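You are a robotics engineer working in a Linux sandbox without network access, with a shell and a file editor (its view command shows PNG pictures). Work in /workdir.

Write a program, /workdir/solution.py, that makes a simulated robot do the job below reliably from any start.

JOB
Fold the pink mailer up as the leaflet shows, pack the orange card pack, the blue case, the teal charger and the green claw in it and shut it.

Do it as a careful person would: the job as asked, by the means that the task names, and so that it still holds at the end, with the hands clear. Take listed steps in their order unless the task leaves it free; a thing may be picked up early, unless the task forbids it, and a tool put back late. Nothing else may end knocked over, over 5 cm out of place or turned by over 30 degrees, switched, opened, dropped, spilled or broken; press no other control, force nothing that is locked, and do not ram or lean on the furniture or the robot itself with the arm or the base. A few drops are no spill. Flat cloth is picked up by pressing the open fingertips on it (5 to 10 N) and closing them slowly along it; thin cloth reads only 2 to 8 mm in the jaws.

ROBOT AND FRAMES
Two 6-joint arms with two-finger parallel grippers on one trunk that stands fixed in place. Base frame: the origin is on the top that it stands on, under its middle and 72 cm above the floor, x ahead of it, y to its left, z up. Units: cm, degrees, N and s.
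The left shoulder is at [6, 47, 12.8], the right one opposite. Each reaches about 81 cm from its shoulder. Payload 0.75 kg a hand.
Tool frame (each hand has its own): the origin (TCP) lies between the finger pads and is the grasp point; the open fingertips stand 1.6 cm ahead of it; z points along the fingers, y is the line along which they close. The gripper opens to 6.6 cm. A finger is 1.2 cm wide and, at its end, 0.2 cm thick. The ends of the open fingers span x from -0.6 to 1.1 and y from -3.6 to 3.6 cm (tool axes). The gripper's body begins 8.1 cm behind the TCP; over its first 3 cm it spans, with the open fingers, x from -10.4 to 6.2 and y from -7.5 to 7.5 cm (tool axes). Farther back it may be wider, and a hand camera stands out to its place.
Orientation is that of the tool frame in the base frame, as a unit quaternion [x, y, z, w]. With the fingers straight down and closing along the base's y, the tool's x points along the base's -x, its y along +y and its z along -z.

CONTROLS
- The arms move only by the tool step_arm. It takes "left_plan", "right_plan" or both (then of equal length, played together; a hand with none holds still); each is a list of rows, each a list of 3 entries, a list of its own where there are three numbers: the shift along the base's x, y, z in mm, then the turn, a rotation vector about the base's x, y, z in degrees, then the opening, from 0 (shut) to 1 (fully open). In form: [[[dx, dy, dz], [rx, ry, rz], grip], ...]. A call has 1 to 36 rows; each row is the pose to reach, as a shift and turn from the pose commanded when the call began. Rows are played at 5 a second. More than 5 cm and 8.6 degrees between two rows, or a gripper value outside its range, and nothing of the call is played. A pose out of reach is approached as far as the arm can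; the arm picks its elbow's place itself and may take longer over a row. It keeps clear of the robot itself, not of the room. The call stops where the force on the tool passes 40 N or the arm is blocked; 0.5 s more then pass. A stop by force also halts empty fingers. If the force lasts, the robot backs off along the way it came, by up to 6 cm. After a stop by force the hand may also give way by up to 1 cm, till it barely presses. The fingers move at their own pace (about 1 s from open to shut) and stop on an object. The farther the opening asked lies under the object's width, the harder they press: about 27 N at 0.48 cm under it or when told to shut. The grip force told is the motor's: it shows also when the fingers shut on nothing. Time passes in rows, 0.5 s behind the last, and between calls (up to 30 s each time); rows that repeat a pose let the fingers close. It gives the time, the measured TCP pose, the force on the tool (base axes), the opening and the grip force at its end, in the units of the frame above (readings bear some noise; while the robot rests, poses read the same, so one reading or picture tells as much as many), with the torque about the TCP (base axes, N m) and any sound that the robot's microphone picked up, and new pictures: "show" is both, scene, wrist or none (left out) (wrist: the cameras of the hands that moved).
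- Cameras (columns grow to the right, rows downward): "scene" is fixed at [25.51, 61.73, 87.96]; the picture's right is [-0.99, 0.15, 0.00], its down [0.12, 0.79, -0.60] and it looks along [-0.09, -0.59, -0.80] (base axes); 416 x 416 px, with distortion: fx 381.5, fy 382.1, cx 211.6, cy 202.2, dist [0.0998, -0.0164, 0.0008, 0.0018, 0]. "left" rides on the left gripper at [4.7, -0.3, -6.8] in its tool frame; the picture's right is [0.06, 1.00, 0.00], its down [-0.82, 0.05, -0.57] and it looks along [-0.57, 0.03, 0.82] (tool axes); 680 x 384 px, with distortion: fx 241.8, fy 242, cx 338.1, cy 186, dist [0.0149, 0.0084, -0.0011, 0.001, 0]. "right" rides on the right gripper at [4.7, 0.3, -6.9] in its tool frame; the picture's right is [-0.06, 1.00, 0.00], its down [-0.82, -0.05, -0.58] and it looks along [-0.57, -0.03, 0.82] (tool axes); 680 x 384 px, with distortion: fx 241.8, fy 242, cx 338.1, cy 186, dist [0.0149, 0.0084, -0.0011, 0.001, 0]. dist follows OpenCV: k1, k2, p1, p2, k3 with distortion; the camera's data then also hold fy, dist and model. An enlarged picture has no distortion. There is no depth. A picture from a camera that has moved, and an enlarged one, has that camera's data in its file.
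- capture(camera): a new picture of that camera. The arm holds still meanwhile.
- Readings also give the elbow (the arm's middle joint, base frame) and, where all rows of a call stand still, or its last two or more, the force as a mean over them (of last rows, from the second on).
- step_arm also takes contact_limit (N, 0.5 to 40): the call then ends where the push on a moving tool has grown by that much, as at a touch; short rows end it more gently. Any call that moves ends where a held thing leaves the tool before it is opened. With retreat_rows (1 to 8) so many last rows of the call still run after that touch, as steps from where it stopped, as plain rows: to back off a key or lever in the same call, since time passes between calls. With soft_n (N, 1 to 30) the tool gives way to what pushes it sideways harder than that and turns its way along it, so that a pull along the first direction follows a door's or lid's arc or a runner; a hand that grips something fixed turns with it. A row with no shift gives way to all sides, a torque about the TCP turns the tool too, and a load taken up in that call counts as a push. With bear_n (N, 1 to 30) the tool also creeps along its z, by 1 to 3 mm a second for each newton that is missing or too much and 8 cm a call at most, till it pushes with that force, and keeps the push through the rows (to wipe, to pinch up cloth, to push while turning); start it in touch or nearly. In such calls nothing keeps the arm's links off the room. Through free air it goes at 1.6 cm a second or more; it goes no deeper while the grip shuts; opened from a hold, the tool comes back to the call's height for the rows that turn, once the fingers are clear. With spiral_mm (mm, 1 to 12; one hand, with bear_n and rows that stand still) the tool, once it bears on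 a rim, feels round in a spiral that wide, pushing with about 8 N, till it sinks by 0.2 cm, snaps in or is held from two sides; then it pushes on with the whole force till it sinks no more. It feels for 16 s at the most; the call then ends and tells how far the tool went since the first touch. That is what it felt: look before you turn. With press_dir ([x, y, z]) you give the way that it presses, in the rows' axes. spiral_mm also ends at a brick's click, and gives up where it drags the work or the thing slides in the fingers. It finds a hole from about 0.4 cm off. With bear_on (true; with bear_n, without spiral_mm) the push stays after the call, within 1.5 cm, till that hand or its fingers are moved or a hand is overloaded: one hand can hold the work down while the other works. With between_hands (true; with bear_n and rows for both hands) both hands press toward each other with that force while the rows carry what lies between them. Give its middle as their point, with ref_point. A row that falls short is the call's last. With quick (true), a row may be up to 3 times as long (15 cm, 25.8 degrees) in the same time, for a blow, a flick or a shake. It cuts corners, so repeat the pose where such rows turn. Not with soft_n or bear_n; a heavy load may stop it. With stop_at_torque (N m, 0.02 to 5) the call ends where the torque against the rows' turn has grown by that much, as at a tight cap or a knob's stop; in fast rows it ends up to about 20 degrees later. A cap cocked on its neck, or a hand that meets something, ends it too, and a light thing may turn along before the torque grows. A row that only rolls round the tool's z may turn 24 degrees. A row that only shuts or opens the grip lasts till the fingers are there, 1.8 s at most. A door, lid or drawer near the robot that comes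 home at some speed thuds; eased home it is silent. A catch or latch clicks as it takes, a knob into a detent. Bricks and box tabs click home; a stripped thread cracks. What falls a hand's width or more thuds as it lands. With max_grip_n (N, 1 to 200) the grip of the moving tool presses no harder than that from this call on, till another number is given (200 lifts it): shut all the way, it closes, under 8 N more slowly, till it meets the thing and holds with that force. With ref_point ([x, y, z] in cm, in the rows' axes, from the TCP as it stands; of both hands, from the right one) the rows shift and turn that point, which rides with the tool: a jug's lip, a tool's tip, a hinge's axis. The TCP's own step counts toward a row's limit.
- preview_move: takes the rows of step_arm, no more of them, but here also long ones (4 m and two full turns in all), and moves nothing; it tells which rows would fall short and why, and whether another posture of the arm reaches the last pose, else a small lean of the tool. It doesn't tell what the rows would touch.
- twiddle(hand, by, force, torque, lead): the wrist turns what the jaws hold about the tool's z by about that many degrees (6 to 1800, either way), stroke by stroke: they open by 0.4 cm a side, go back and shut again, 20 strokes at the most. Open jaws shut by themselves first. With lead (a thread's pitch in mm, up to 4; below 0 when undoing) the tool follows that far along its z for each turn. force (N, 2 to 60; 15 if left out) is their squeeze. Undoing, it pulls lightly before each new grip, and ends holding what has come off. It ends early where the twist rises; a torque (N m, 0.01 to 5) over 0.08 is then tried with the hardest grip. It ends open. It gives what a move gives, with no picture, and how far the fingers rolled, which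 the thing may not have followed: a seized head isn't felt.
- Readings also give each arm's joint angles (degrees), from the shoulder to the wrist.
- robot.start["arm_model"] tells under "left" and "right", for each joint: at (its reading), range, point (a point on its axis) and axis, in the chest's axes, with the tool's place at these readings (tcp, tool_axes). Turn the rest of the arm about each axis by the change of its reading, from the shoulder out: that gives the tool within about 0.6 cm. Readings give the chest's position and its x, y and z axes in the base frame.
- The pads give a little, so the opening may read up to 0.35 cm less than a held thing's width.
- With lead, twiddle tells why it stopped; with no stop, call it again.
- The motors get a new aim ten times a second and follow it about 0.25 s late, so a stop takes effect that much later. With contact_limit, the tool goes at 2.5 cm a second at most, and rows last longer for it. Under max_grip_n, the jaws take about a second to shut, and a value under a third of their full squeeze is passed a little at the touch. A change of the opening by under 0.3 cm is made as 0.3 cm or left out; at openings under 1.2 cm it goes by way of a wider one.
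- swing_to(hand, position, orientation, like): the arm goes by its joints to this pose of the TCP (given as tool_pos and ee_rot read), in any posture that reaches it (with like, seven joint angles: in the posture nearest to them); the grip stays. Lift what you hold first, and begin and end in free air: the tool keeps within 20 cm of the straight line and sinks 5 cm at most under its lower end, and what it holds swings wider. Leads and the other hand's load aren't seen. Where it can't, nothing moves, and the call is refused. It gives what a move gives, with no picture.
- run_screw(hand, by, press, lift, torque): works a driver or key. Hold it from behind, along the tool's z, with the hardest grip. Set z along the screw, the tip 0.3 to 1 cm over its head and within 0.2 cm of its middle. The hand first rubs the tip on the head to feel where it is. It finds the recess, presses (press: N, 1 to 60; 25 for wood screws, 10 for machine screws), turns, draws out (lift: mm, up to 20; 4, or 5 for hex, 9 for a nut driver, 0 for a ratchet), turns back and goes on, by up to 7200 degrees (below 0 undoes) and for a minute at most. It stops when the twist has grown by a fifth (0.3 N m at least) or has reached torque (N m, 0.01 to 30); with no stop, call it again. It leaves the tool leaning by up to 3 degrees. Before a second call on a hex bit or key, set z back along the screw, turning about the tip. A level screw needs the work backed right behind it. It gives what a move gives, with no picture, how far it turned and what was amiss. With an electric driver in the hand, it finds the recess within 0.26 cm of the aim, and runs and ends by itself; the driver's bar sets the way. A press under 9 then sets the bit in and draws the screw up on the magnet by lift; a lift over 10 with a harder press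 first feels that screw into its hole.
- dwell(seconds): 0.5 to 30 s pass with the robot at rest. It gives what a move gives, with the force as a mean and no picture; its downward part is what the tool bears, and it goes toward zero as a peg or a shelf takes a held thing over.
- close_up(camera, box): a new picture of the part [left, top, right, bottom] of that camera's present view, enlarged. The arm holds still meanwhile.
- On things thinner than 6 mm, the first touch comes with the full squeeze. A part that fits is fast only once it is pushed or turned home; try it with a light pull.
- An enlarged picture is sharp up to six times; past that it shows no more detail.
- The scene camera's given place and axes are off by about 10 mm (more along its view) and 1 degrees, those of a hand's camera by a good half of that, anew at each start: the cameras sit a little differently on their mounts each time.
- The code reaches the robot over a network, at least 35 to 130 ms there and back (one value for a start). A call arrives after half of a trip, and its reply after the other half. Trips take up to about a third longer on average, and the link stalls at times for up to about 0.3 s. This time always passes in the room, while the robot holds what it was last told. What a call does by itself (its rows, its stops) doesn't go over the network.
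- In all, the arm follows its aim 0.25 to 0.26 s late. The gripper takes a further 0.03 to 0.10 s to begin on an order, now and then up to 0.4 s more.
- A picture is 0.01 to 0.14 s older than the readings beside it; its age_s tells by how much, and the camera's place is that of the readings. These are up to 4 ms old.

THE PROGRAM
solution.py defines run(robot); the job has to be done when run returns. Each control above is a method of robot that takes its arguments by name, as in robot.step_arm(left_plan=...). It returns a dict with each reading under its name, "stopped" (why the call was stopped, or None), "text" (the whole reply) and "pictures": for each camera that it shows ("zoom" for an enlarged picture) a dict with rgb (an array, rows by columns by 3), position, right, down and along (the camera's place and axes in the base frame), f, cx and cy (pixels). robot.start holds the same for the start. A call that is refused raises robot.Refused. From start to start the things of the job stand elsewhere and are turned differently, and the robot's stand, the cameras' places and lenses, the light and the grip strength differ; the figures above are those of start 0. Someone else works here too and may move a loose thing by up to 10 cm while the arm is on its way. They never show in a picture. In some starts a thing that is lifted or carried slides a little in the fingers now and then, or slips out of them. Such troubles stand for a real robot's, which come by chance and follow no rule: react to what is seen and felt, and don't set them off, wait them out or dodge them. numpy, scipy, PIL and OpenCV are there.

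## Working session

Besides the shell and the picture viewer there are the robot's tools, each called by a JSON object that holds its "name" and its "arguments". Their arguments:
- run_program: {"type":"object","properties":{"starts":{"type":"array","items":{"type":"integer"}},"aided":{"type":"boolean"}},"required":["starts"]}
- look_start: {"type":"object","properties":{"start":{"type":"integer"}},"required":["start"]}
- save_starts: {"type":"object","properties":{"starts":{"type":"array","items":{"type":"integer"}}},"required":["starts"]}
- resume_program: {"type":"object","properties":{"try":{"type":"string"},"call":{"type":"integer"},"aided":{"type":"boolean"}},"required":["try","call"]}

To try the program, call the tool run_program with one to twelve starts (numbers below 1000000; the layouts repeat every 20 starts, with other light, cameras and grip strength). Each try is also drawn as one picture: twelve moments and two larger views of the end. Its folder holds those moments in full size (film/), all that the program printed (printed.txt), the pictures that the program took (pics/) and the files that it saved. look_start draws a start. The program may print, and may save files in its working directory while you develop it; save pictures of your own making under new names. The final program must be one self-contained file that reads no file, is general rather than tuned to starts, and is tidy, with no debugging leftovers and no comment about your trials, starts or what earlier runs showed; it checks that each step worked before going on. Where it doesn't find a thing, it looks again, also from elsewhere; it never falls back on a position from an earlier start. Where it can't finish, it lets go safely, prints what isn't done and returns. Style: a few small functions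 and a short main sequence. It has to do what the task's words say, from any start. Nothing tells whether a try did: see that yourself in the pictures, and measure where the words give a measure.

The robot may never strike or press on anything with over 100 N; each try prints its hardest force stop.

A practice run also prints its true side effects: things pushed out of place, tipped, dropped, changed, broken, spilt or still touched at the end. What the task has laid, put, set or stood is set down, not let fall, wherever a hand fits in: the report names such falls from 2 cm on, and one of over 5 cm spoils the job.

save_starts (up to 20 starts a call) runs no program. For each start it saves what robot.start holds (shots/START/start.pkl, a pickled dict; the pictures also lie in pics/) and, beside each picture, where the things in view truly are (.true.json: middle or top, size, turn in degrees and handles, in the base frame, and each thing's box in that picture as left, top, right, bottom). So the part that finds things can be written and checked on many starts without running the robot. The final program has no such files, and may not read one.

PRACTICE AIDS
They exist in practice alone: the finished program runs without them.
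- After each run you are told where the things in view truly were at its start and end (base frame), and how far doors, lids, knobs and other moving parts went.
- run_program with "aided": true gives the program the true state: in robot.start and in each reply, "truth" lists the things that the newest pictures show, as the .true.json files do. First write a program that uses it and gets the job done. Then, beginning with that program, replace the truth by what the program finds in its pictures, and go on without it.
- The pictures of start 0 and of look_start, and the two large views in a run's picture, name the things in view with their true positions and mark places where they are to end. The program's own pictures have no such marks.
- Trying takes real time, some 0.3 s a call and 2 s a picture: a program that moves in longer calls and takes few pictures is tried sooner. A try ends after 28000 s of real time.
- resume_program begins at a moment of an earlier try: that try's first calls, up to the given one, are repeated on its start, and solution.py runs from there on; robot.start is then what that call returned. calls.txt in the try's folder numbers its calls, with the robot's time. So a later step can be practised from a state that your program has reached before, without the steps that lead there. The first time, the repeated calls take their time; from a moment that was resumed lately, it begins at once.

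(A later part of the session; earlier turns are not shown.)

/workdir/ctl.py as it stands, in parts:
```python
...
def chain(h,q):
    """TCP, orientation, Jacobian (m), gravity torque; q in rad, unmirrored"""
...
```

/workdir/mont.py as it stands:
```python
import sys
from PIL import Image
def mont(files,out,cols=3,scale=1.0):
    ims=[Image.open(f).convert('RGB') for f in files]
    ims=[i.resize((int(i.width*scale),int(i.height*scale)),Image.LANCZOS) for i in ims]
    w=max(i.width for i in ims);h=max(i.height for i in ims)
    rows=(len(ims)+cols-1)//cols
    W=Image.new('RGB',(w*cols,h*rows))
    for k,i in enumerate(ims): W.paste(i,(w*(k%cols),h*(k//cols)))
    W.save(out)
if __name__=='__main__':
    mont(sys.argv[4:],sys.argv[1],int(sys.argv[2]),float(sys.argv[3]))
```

View /workdir/runs/014_start10/film.png

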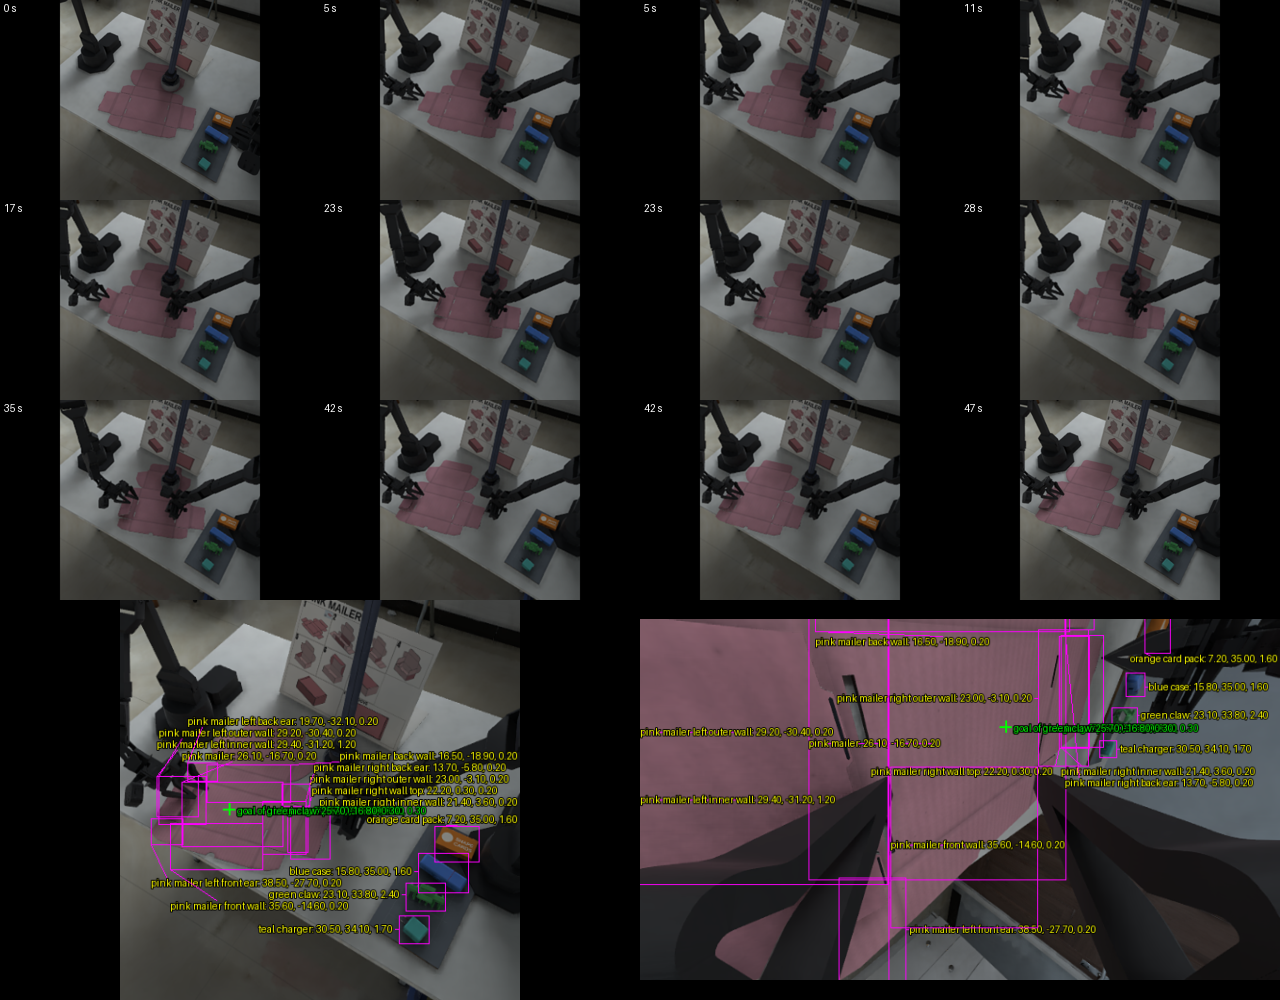

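View /workdir/v/all.png

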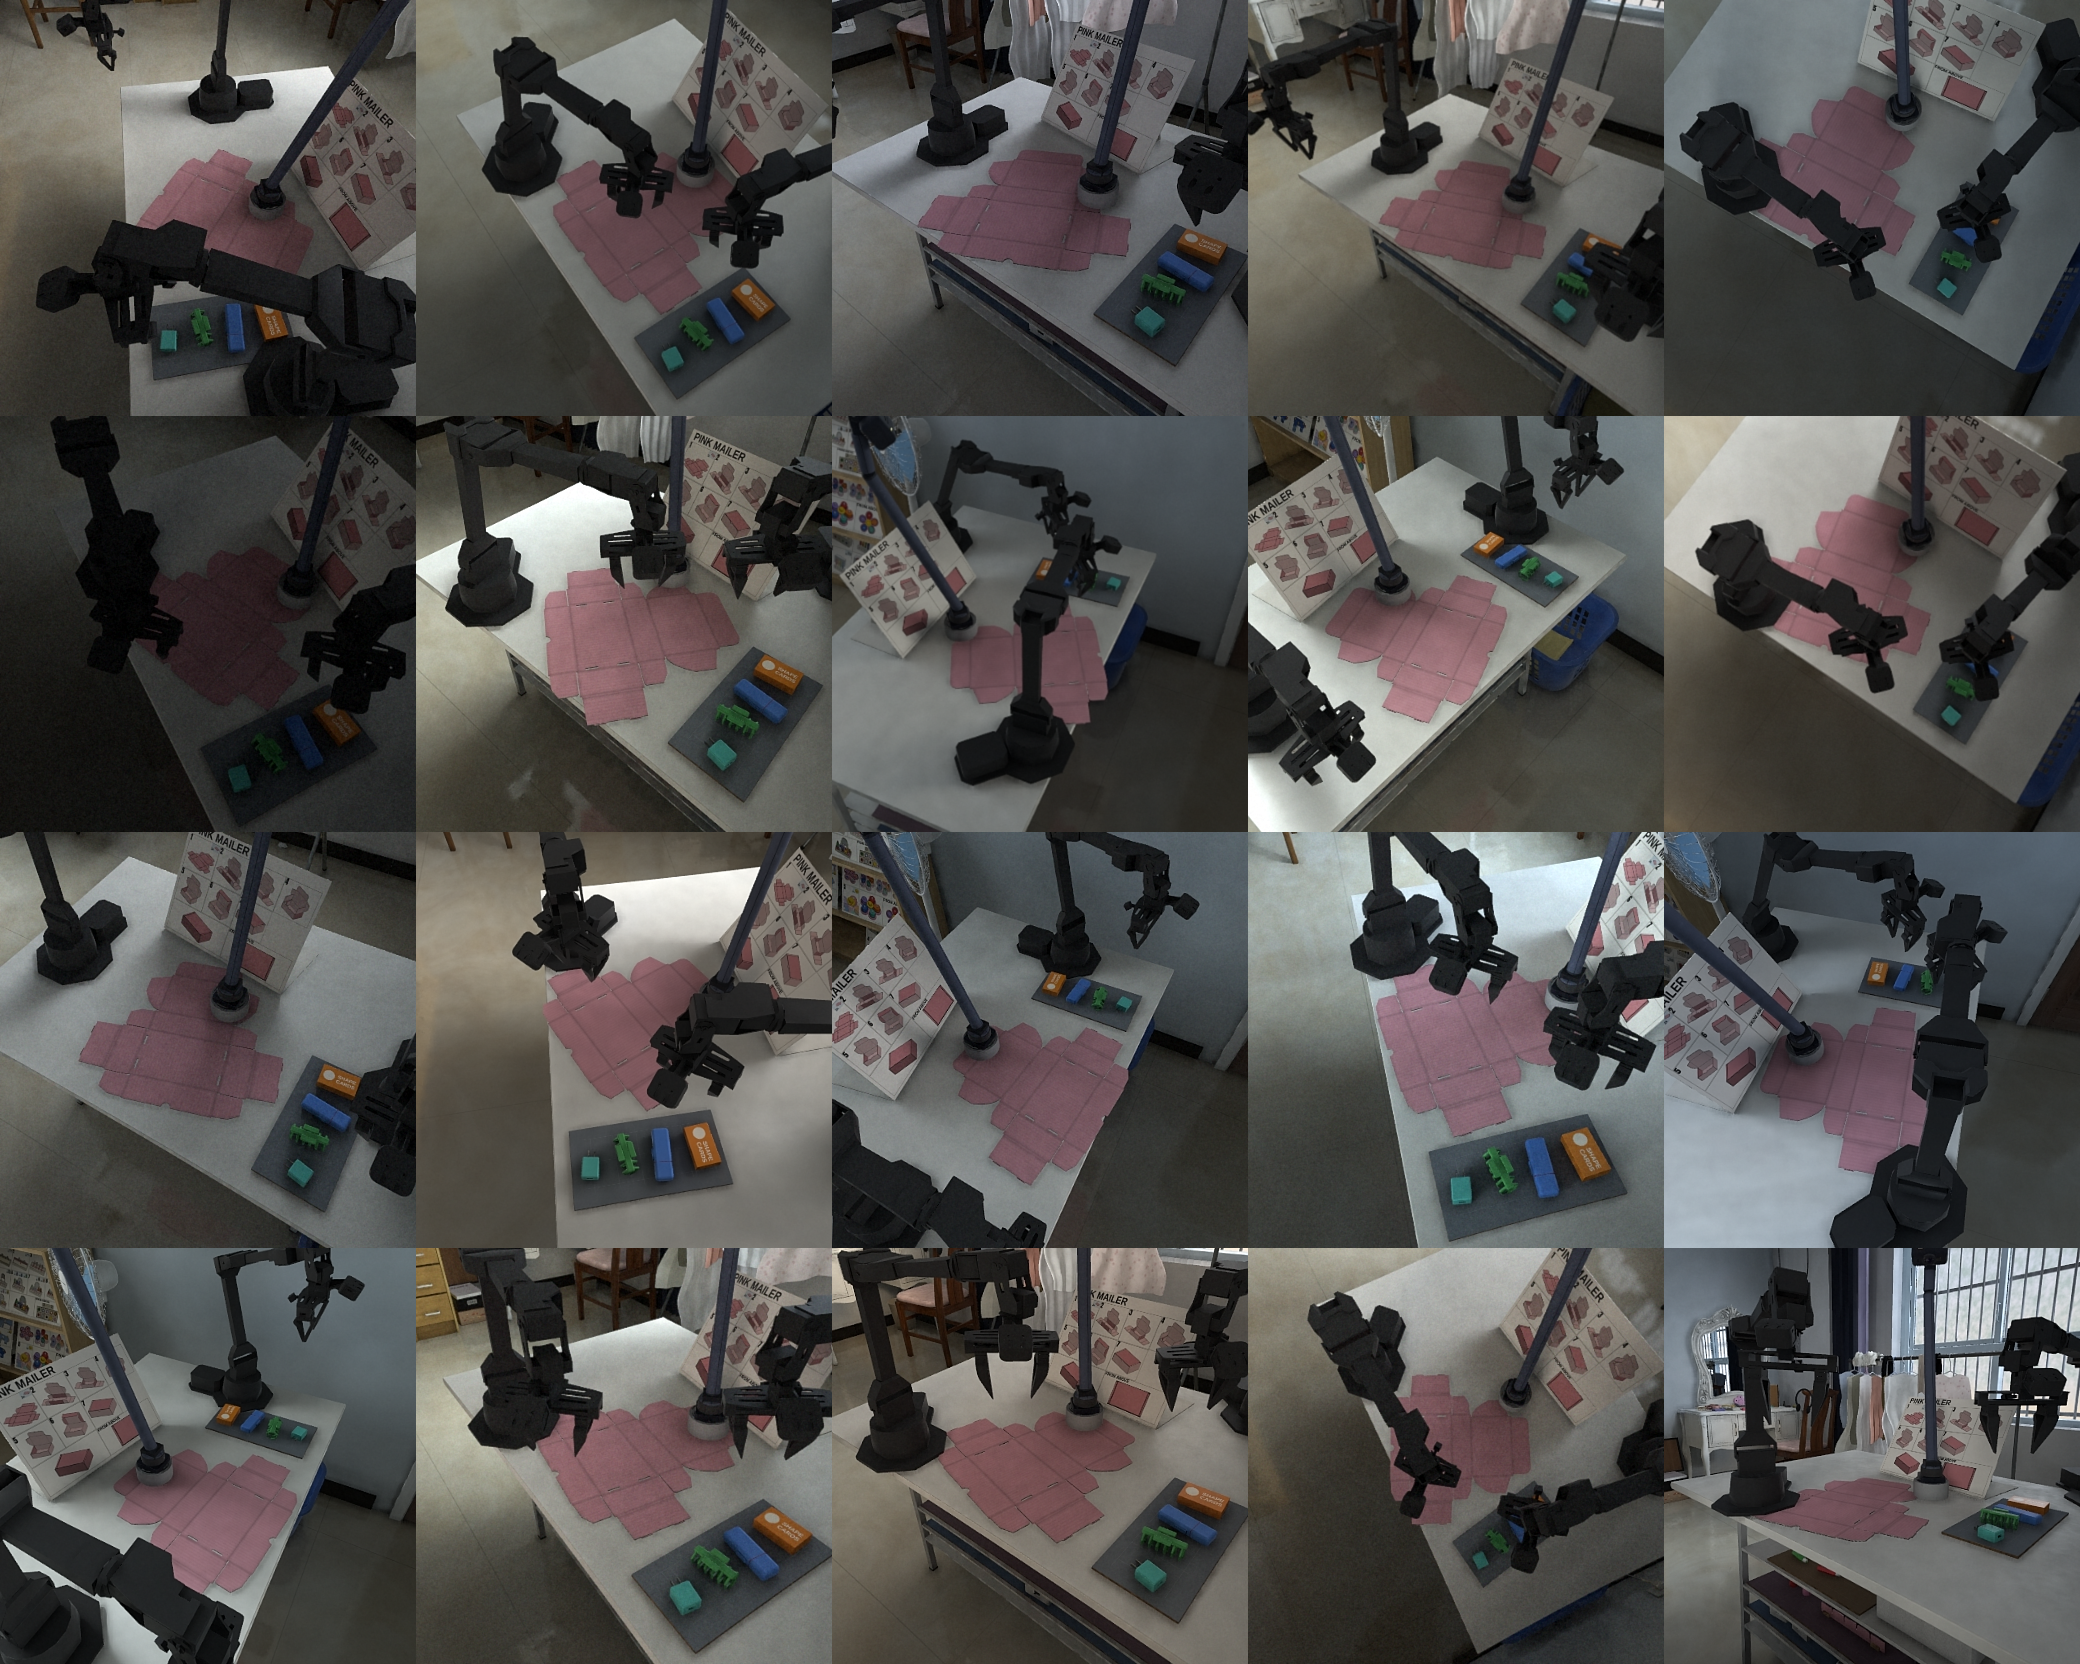

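```bash
cd /workdir && ls runs/010_start10/pics | tr '\n' ' '; cat runs/010_start10/pics/000_left.json; python3 mont.py v/a.png 3 0.7 $(ls runs/010_start10/pics/0*[rt].png | tail -n +3 | awk 'NR%2==1') $(ls runs/010_start35/pics/0*[rt].png | tail -n +3 | awk 'NR%2==1'| head -5); cat rect.py
```

```text
000_left.json 000_left.png 000_right.json 000_right.png 000_scene.json 000_scene.png 006_right.json 006_right.png 008_right.json 008_right.png 014_left.json 014_left.png 016_left.json 016_left.png 022_right.json 022_right.png 024_right.json 024_right.png 030_left.json 030_left.png 033_left.json 033_left.png 039_right.json 039_right.png 041_right.json 041_right.png 047_left.json 047_left.png 049_left.json 049_left.png 055_right.json 055_right.png 057_right.json 057_right.png {"position": [24.98, 43.18, 33.6], "right": [-0.0596, 0.9983, 0.0024], "down": [0.8209, 0.0476, 0.569], "along": [0.5679, 0.0359, -0.8223], "f": 241.8, "cx": 338.1, "cy": 186.0, "fy": 242.0, "dist": [0.0149, 0.0084, -0.0011, 0.001, 0], "model": "radial", "age_s": 0.084}import pickle,numpy as np,cv2
o=pickle.load(open('runs/004_start8/out.pkl','rb'))
c=np.array([22.7,-2.4,0.3]);a=np.radians(111)
R=np.array([[np.cos(a),-np.sin(a),0],[np.sin(a),np.cos(a),0],[0,0,1]])
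S=25
xs=np.arange(-30,30,1/S);ys=np.arange(40,-18,-1/S)
X,Y=np.meshgrid(xs,ys)
P=np.stack([X,Y,0*X],-1)@R.T+c
acc=np.zeros(X.shape+(3,));w=np.zeros(X.shape)
for r in o:
    p=r['pictures']['zoom']
    d=P-p['position'];z=d@p['along'];u=d@p['right']/z*p['f']+p['cx'];v=d@p['down']/z*p['f']+p['cy']
    im=cv2.remap(p['rgb'],u.astype('f4'),v.astype('f4'),cv2.INTER_CUBIC)
    ww=np.clip(np.minimum(np.minimum(u,415-u),np.minimum(v,415-v))-3,0,None)**4
    acc+=im*ww[...,None];w+=ww
im=(acc/np.maximum(w,1e-9)[...,None]).astype('u1')
cv2.imwrite('v/rect0.png',im[...,::-1])
for x in range(-30,30,5):
    for y in range(-15,41,5):
        cv2.drawMarker(im,(int((x+30)*S),int((40-y)*S)),(0,0,255),0,8)
cv2.imwrite('v/rect.png',im[...,::-1])
```

View /workdir/v/a.png

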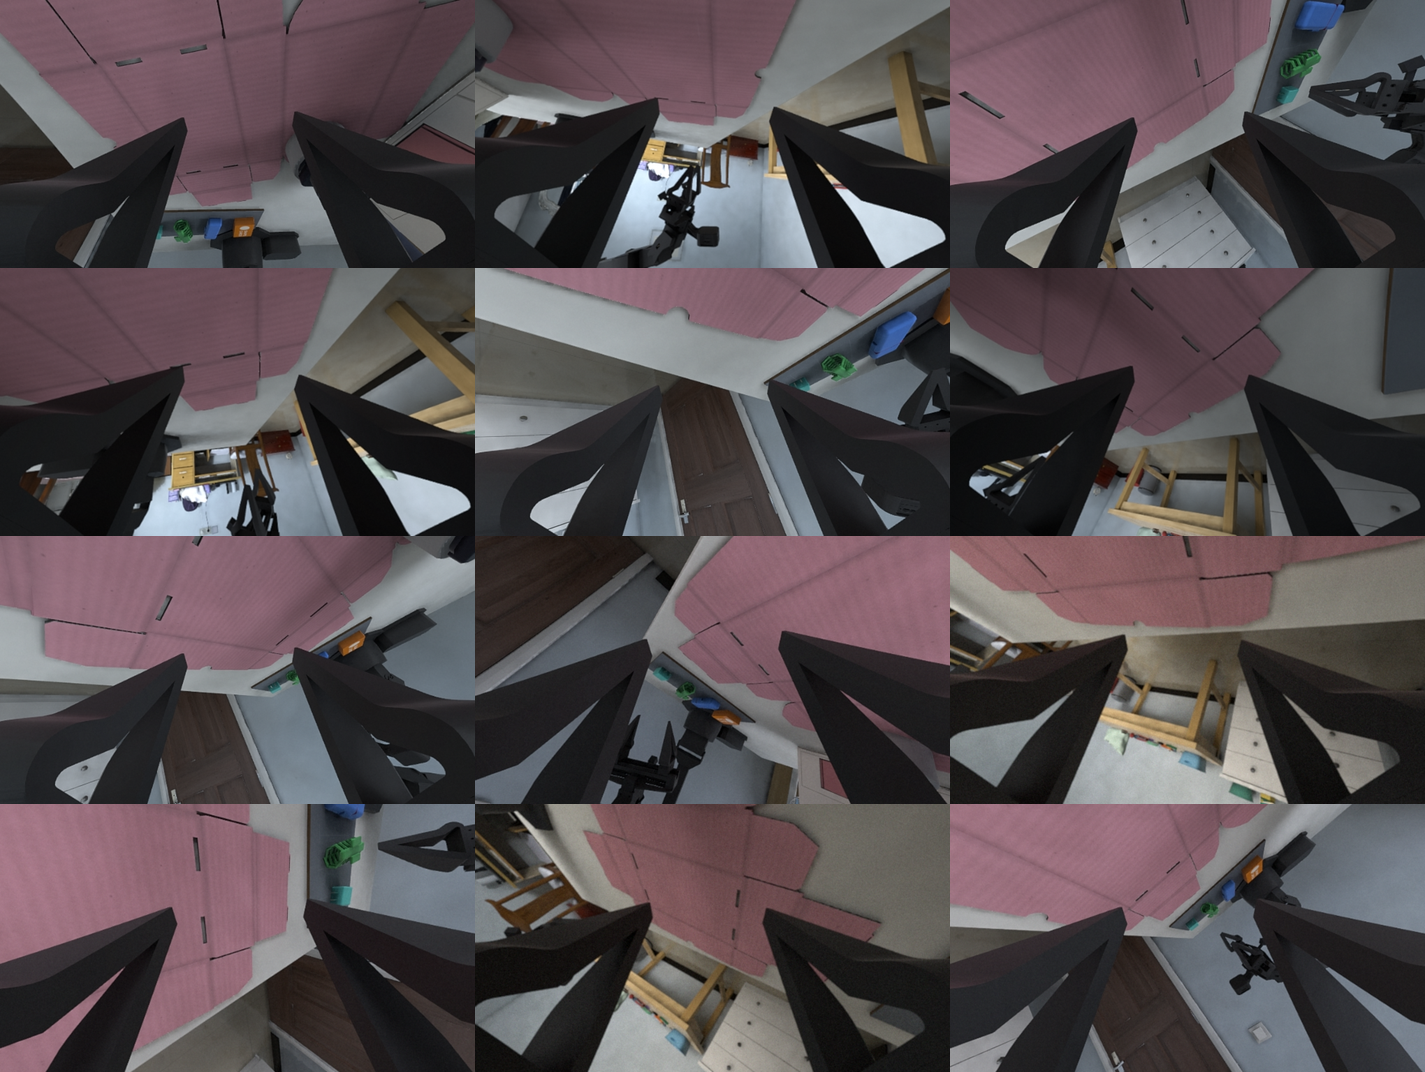

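View /workdir/v/rect.png

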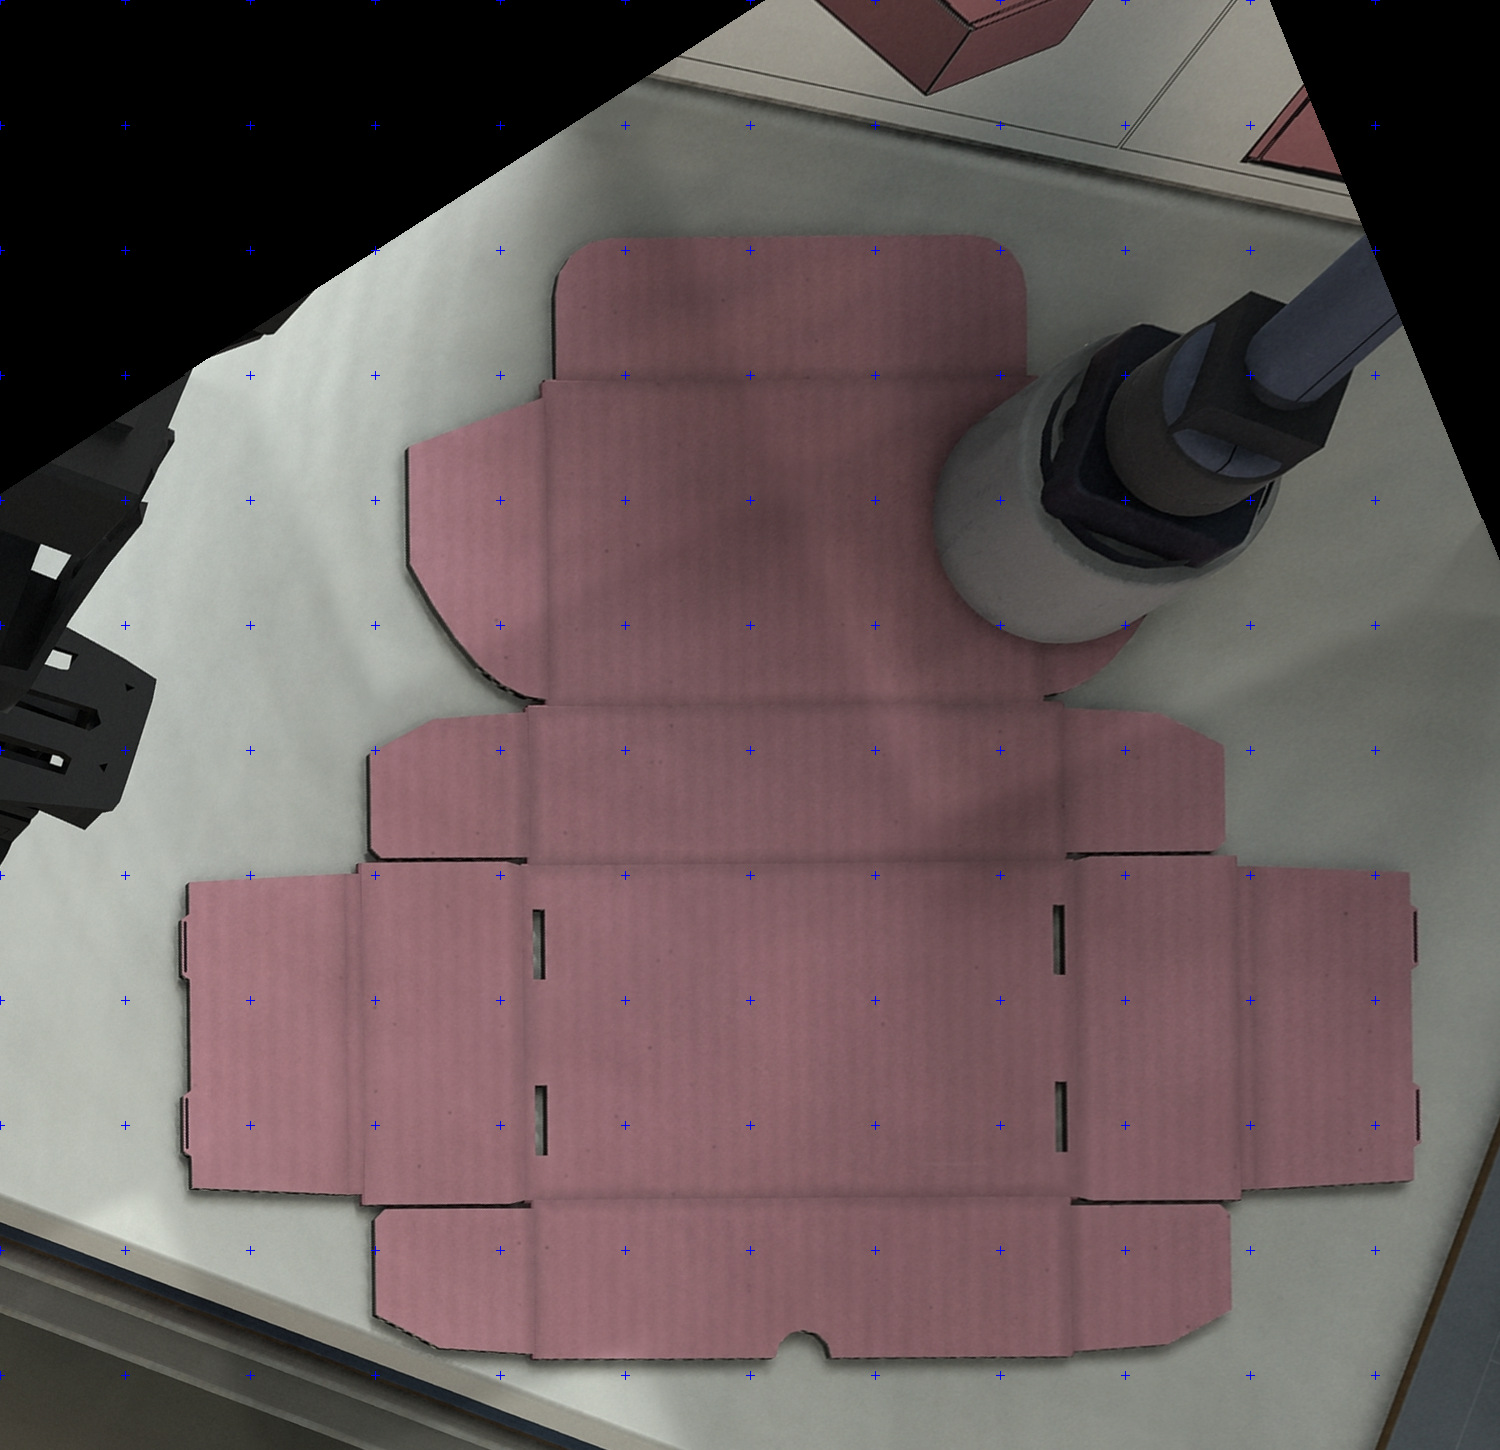

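```bash
cd /workdir && python3 - <<'E'
import json,glob,numpy as np
# hinge places from the true files, averaged in the box frame
from collections import defaultdict
D=defaultdict(list)
for f in glob.glob('shots/*/pics/*.true.json'):
    T={t['name']:t for t in json.load(open(f))['things']}
    if 'pink mailer' not in T: continue
    m=T['pink mailer'];a=np.radians(m['yaw']);R=np.array([[np.cos(a),np.sin(a)],[-np.sin(a),np.cos(a)]])
    for n,t in T.items():
        if 'pivot' in t:
            D[n].append(np.r_[R@(np.array(t['pivot'][:2])-m['centre'][:2]),t['pivot'][2],R@(np.array(t['centre'][:2])-m['centre'][:2]),R@(np.array(t['handles'][0][:2])-m['centre'][:2]) if 'handles' in t else [0,0],t['shut_open']])
for n,v in sorted(D.items()): print(n,len(v),np.mean(v,0).round(2))
E
python3 - <<'E'
import cv2,numpy as np
im=cv2.imread('/workdir/v/rect0.png')
src=np.float32([[360,864],[1237,856],[1241,1198.5],[363.5,1204]]);S=40
dst=np.float32([[-17.1,6.65],[17.1,6.65],[17.1,-6.65],[-17.1,-6.65]])
H=cv2.getPerspectiveTransform(src,dst)
P=[[189,884],[192,1187],[1409,872],[1413,1180],[358,874],[1237,866],[1241,1189],[363,1194],[532,1358],[1073,1355],[530,1353],[440,1347],[375,1312],[374,1218],[384,1208],[1073,1351],[1167,1344],[1231,1309],[1230,1214],[1221,1204],[527,706],[1063,702],[527,711],[434,719],[370,754],[371,847],[380,857],[1063,707],[1159,712],[1224,746],[1226,841],[1217,851],[544,380],[1036,376],[543,398],[409,449],[410,562],[450,628],[487,670],[523,693],[545,699],[556,379],[556,290],[572,255],[612,238],[968,235],[1010,251],[1026,290],[1027,375],[533,910],[545,978],[535,1086],[547,1154],[1053,905],[1065,974],[1055,1082],[1067,1151],[776,1356],[803,1330],[831,1356],[181,920],[182,975],[1415,912],[1416,963],[1417,1090],[1418,1140]]
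for p,q in zip(P,cv2.perspectiveTransform(np.float32([P]),H)[0]): print(q.round(2),end=' ')
E
```

```text
pink mailer back wall 36 [1.00e-02 6.67e+00 2.00e-01 3.00e-02 9.82e+00 0.00e+00 0.00e+00 9.00e+01
 0.00e+00]
pink mailer front wall 39 [ 1.00e-02 -6.66e+00  2.00e-01  2.00e-02 -9.78e+00  0.00e+00  0.00e+00
  9.00e+01  0.00e+00]
pink mailer left back ear 15 [-10.5    9.88   0.2  -13.47   9.7  -15.92   9.28  90.     0.  ]
pink mailer left front ear 45 [-10.49  -9.86   0.2  -13.49  -9.65 -15.96  -9.24  90.     0.  ]
pink mailer left inner wall 18 [-1.780e+01  3.000e-02  2.000e-01 -2.090e+01  5.000e-02 -2.325e+01
  4.000e-02  9.000e+01  0.000e+00]
pink mailer left lid wing 6 [ -9.68  19.25   0.2  -12.04  19.64 -14.32  21.03  90.     0.  ]
pink mailer left outer wall 36 [-1.083e+01 -0.000e+00  2.000e-01 -1.399e+01  2.000e-02  0.000e+00
  0.000e+00  9.000e+01  0.000e+00]
pink mailer left wall top 24 [-1.711e+01  1.000e-02  2.000e-01 -1.748e+01  1.000e-02  0.000e+00
  0.000e+00  9.000e+01  0.000e+00]
pink mailer lid 9 [1.000e-02 1.296e+01 2.000e-01 4.000e-02 1.945e+01 0.000e+00 0.000e+00
 9.000e+01 0.000e+00]
pink mailer right back ear 42 [10.52  9.88  0.2  13.5   9.66 15.95  9.26 90.    0.  ]
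pink mailer right front ear 54 [10.5  -9.88  0.2  13.48 -9.69 15.94 -9.28 90.    0.  ]
pink mailer right inner wall 57 [ 1.782e+01 -2.000e-02  2.000e-01  2.093e+01 -3.000e-02  2.325e+01
 -3.000e-02  9.000e+01  0.000e+00]
pink mailer right lid wing 30 [ 9.72 19.3   0.2  12.08 19.6  14.33 21.06 90.    0.  ]
pink mailer right outer wall 54 [ 1.085e+01 -2.000e-02  2.000e-01  1.401e+01 -3.000e-02  0.000e+00
  0.000e+00  9.000e+01  0.000e+00]
pink mailer right wall top 57 [ 1.714e+01 -1.000e-02  2.000e-01  1.751e+01 -3.000e-02  0.000e+00
  0.000e+00  9.000e+01  0.000e+00]
[-23.83   5.93] [-23.84  -5.94] [23.74  5.97] [23.75 -5.97] [-17.18   6.26] [17.1   6.26] [17.1  -6.28] [-17.12  -6.26] [-10.56 -12.7 ] [ 10.52 -12.69] [-10.63 -12.51] [-14.16 -12.25] [-16.69 -10.87] [-16.69  -7.2 ] [-16.3   -6.81] [ 10.52 -12.53] [ 14.17 -12.28] [ 16.66 -10.94] [16.67 -7.25] [16.32 -6.86] [-10.48  12.77] [10.42 12.7 ] [-10.49  12.57] [-14.14  12.3 ] [-16.66  10.95] [-16.66   7.31] [-16.31   6.92] [10.42 12.51] [14.14 12.28] [16.65 10.93] [16.68  7.24] [16.33  6.85] [-9.68 25.51] [ 9.52 25.41] [-9.73 24.81] [-15.01  22.88] [-15.01  18.45] [-13.47  15.85] [-12.04  14.19] [-10.64  13.28] [-9.78 13.03] [-9.21 25.54] [-9.18 29.03] [-8.53 30.39] [-6.96 31.03] [ 6.94 30.95] [ 8.56 30.3 ] [ 9.17 28.77] [ 9.17 25.46] [-10.33   4.79] [-9.89  2.13] [-10.33  -2.08] [-9.89 -4.74] [9.95 4.81] [10.38  2.12] [ 9.94 -2.08] [10.38 -4.76] [ -1.03 -12.67] [  0.04 -11.66] [  1.12 -12.68] [-24.16   4.52] [-24.15   2.36] [23.95  4.41] [23.97  2.44] [23.95 -2.49] [23.96 -4.43] 
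```

```bash
cd /workdir
cat > see.py <<'E'
import numpy as np, cv2
from scipy.spatial.transform import Rotation as Rot
from scipy import ndimage as ndi
CARD=0.3
def mirrored(half): return half+[(-x,y) for x,y in half[::-1]]
# name: parent, point on the crease, direction from the crease into the panel, outline on the flat blank
PANELS={'base':(None,None,None,mirrored([(10.84,-6.66),(10.84,6.66)])),
 'front':('base',(0,-6.66),(0,-1),mirrored([(.4,-11.95),(.9,-12.35),(1.1,-12.96),(10.5,-12.96),(10.5,-6.66)])),
 'back':('base',(0,6.66),(0,1),mirrored([(10.5,6.66),(10.5,12.96)])),
 'lid':('back',(0,12.96),(0,1),mirrored([(9.7,12.96),(9.7,25.94)])),
 'tuck':('lid',(0,25.94),(0,1),mirrored([(9.19,25.94),(9.19,29.7),(8.55,30.98),(7.3,31.6)]))}
for s,n in((1,'+'),(-1,'-')):
    flip=lambda pts,t=1:[(s*x,t*y) for x,y in pts][::s*t]
    ear=[(10.5,6.99),(16.33,6.99),(16.69,7.38),(16.69,11.13),(14.17,12.5),(10.5,12.77)]
    PANELS.update({
     'outer'+n:('base',(s*10.84,0),(s,0),flip([(10.84,-6.78),(17.13,-6.78),(17.13,6.78),(10.84,6.78)])),
     'top'+n:('outer'+n,(s*17.13,0),(s,0),flip([(17.13,-6.38),(17.81,-6.38),(17.81,6.38),(17.13,6.38)])),
     'inner'+n:('top'+n,(s*17.81,0),(s,0),flip([(17.81,-6.38),(23.83,-6.06),(23.83,-4.7),(24.08,-4.5),(24.08,-2.5),(23.83,-2.3),(23.83,2.3),(24.08,2.5),(24.08,4.5),(23.83,4.7),(23.83,6.06),(17.81,6.38)])),
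     'fear'+n:('front',(s*10.5,0),(s,0),flip(ear,-1)),
     'bear'+n:('back',(s*10.5,0),(s,0),flip(ear)),
     'wing'+n:('lid',(s*9.7,0),(s,0),flip([(9.7,13.27),(10.64,13.53),(12.04,14.46),(13.47,16.15),(15.03,18.8),(15.03,23.3),(9.7,25.28)]))})
def frames(pose,ang):
    """rotation and shift of each panel: flat blank -> world"""
    F={}
    for n,(par,pt,d,_) in PANELS.items():
        if par is None:
            F[n]=(Rot.from_euler('z',pose[2],degrees=True).as_matrix(),np.array([pose[0],pose[1],0.]));continue
        R=Rot.from_rotvec(np.array([d[1],-d[0],0])*ang.get(n,0),degrees=True).as_matrix();c=np.array([*pt,CARD/2])
        F[n]=(F[par][0]@R,F[par][0]@(c-R@c)+F[par][1])
    return F
class Cam:
    def __init__(s,p):
        s.rgb=p.get('rgb');s.pos=np.array(p['position'],float);s.R=Rot.from_matrix(np.array([p['right'],p['down'],p['along']]).T).as_matrix()
        s.f=np.array([p['f'],p.get('fy',p['f'])]);s.c=np.array([p['cx'],p['cy']]);s.k=np.array(p.get('dist',[0]*5),float)
    def pix(s,P,pos=None,R=None):
        d=(P-(s.pos if pos is None else pos))@(s.R if R is None else R);z=np.maximum(d[...,2],.1);x,y=d[...,0]/z,d[...,1]/z
        r=np.minimum(x*x+y*y,3.5);k=s.k;m=1+r*(k[0]+r*(k[1]+r*k[4]))
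        return np.stack([x*m+2*k[2]*x*y+k[3]*(r+2*x*x),y*m+k[2]*(r+2*y*y)+2*k[3]*x*y],-1)*s.f+s.c
def load(f):
    import json
    p=json.load(open(f[:-4]+'.json'));p['rgb']=cv2.imread(f)[...,::-1].copy();return Cam(p)
def pinkness(rgb):
    im=rgb.astype('f4')
    return im[...,0]-im[...,1]+np.minimum(im[...,2]-im[...,1],0)
def flat_points(step=.5):
    from itertools import chain
    polys={n:np.array(v[3],'f4') for n,v in PANELS.items()};P=[];N=[]
    slots=[np.array([(sx*10.145+a*.225,sy*3.51+b*1.36) for a,b in((-1,-1),(-1,1),(1,1),(1,-1))],'f4') for sx in(1,-1) for sy in(1,-1)]
    for poly in chain(polys.values(),slots):
        for a,b in zip(poly,np.roll(poly,-1,0)):
            L=np.linalg.norm(b-a);n=np.array([b[1]-a[1],a[0]-b[0]])/L
            for t in (np.arange(int(L/step))+.5)/max(1,int(L/step)):
                p=a+(b-a)*t;q=p+n*.4
                if any(poly is s for s in slots) or not any(cv2.pointPolygonTest(o,(float(q[0]),float(q[1])),False)>0 for o in polys.values()):
                    P.append([*p,CARD]);N.append([*n,0])
    return np.array(P),np.array(N)
E
cat > an1.py <<'E'
import sys,glob,pickle,json
from see import *
from scipy.optimize import least_squares
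np.set_printoptions(precision=2,suppress=True,linewidth=200)
FP,FN=flat_points(.35)
def fit(cam,pose,x0=np.zeros(6)):
    R,t=frames(pose,{})['base'];P=FP@R.T+t;N=FN@R.T;T=np.cross(N,[0,0,1])
    F=cv2.GaussianBlur(pinkness(cam.rgb),(0,0),.8);G=cam.rgb.astype('f4').mean(2);H,W=F.shape
    dark=cv2.dilate(cv2.morphologyEx(((G<60)&(F<12)).astype('u1'),cv2.MORPH_OPEN,np.ones((9,9))),np.ones((7,7)))
    pr=lambda x,P:cam.pix(P,cam.pos+x[:3],Rot.from_rotvec(x[3:],degrees=True).as_matrix()@cam.R)
    x=x0.copy()
    for reach in (40,30,20,14,10,7,5,4,3,3):
        u=pr(x,P);d=pr(x,P+T*.05)-u;n=np.stack([d[:,1],-d[:,0]],1);n/=np.linalg.norm(n,axis=1)[:,None]+1e-9;n*=np.sign(((pr(x,P+N*.05)-u)*n).sum(1))[:,None]
        ok=(u[:,0]>2)&(u[:,0]<W-3)&(u[:,1]>2)&(u[:,1]<H-3)
        s=np.arange(-reach,reach+.1,.5);q=(u[:,None]+n[:,None]*s[:,None]).astype('f4')
        pf=cv2.remap(F,q[...,0],q[...,1],cv2.INTER_LINEAR,borderMode=cv2.BORDER_REPLICATE);dk=cv2.remap(dark,q[...,0],q[...,1],cv2.INTER_NEAREST,borderMode=cv2.BORDER_REPLICATE)
        g=-np.gradient(pf,axis=1)*2;g[dk>0]=0;i=g[:,1:-1].argmax(1)+1;a=np.arange(len(i));ok&=g[a,i]>3.5
        off=s[i]+.5*np.clip((g[a,i-1]-g[a,i+1])/(2*(g[a,i-1]-2*g[a,i]+g[a,i+1])-1e-9),-1,1)
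        m=(u+n*off[:,None])[ok];nn=n[ok];PP=P[ok]
        r=least_squares(lambda x:np.r_[((pr(x,PP)-m)*nn).sum(1),x[:3]*reach*.2,x[3:]*reach*.05],x,loss='cauchy',f_scale=reach/6);x=r.x
    return x,r,pr(x,P),m
if __name__=='__main__':
  out=[];ims=[]
  for d in sys.argv[1:]:
    L=pickle.load(open(d+'/log.pkl','rb'))
    m=[t for r in L for t in r.get('truth',[]) if t['name']=='pink mailer'][0];pose=[*m['centre'][:2],m['yaw']]
    for f in sorted(glob.glob(d+'/pics/*[tf]t.png')+glob.glob(d+'/pics/*ht.png')):
        if '/000_' in f: continue
        cam=load(f);h=f.split('_')[-1][:-4]
        rr=min((r for r in L if 'left_tool_pos' in r),key=lambda r:abs(np.linalg.norm(r[h+'_tool_pos']-cam.pos)-0))
        c0=load(d+f'/pics/000_{h}.png')
        x,r,u,mm=fit(cam,pose)
        res=r.fun[:-6];sd=np.sqrt(np.diag(np.linalg.inv(r.jac.T@r.jac)))*.5
        print(f[5:],x,len(res),np.median(abs(res)).round(2),sd[:3].max().round(2))
        out.append((d,h,cam.pos,cam.R,x,sd,np.median(abs(res))))
        im=cam.rgb[...,::-1].copy()
        for p in u:
            if abs(p).max()<2000: cv2.circle(im,(int(p[0]+.5),int(p[1]+.5)),1,(0,255,0),-1)
        ims.append(cv2.resize(im,None,fx=.55,fy=.55,interpolation=cv2.INTER_AREA))
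  while len(ims)%4: ims.append(ims[0]*0)
  cv2.imwrite('v/a.png',np.vstack([np.hstack(ims[i:i+4]) for i in range(0,len(ims),4)]))
  pickle.dump(out,open('an1.pkl','wb'))
E
python3 an1.py runs/010_start10 runs/010_start35
```

```text
010_start10/pics/006_right.png [ 0.71 -1.66  0.36 -1.22  2.43 -0.04] 276 0.15 0.03
010_start10/pics/008_right.png [ 0.63 -1.62  0.49 -0.62  2.52  0.36] 285 0.13 0.02
010_start10/pics/014_left.png [-0.71  0.35 -0.19  1.58 -1.73 -2.04] 241 0.13 0.07
010_start10/pics/016_left.png [-0.67  0.27 -0.13  1.72 -1.71 -2.26] 203 0.12 0.07
010_start10/pics/022_right.png [-0.57 -0.92  0.09 -0.78  1.85 -0.16] 163 0.09 0.04
010_start10/pics/024_right.png [-0.62 -0.89  0.25 -0.69  1.89 -0.08] 173 0.09 0.07
010_start10/pics/030_left.png [-0.44  0.06 -0.07  1.03 -2.07 -1.77] 157 0.11 0.08
010_start10/pics/033_left.png [-0.37 -0.01 -0.    0.97 -1.7  -1.96] 150 0.12 0.09
010_start10/pics/039_right.png [-0.22 -1.58 -0.38 -0.27  1.94  0.23] 121 0.09 0.13
010_start10/pics/041_right.png [-0.27 -1.52 -0.15 -0.51  2.25 -0.18] 143 0.13 0.05
010_start10/pics/047_left.png [-0.52 -0.07 -0.18  0.91 -2.36 -1.81] 243 0.19 0.03
010_start10/pics/049_left.png [-0.44  0.05 -0.27  1.11 -2.49 -1.58] 259 0.2 0.04
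010_start10/pics/055_right.png [-0.17 -1.35 -0.15  0.52  2.22  0.37] 231 0.1 0.02
010_start10/pics/057_right.png [-0.03 -1.21 -0.27  0.86  2.17  0.44] 240 0.15 0.02
010_start35/pics/006_right.png [-0.27  0.15 -0.38  1.54  2.45 -4.34] 229 0.17 0.07
010_start35/pics/008_right.png [-0.1   0.24 -0.29  1.1   2.84 -4.26] 177 0.14 0.08
010_start35/pics/014_left.png [-1.07 -0.61 -0.57  2.51 -6.28 -5.55] 195 0.28 0.04
010_start35/pics/017_left.png [-0.78 -0.49 -0.67  2.87 -6.29 -5.  ] 171 0.24 0.1
010_start35/pics/023_right.png [ 0.34  0.48 -0.24  0.13  2.83 -4.39] 161 0.14 0.07
010_start35/pics/025_right.png [ 0.28  0.56 -0.15 -0.25  3.03 -4.18] 162 0.16 0.06
010_start35/pics/031_left.png [-1.24 -0.47 -0.59  0.15 -6.12 -6.06] 285 0.25 0.04
010_start35/pics/033_left.png [-1.12 -0.5  -0.57 -0.01 -6.15 -5.92] 273 0.27 0.03
010_start35/pics/039_right.png [-0.13  0.63 -0.04  0.32  2.92 -4.42] 205 0.19 0.1
010_start35/pics/042_right.png [ 0.    0.69 -0.15  0.53  2.87 -4.47] 212 0.22 0.09
010_start35/pics/048_left.png [-0.2  -0.27 -0.64  3.06 -6.81 -4.9 ] 188 0.27 0.03
010_start35/pics/050_left.png [-0.25 -0.3  -0.66  3.07 -6.83 -4.8 ] 190 0.21 0.03
010_start35/pics/056_right.png [ 0.21  0.55 -0.25 -0.13  2.81 -4.36] 207 0.16 0.07
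010_start35/pics/059_right.png [ 0.14  0.56 -0.24 -0.45  2.73 -4.13] 225 0.14 0.08
```

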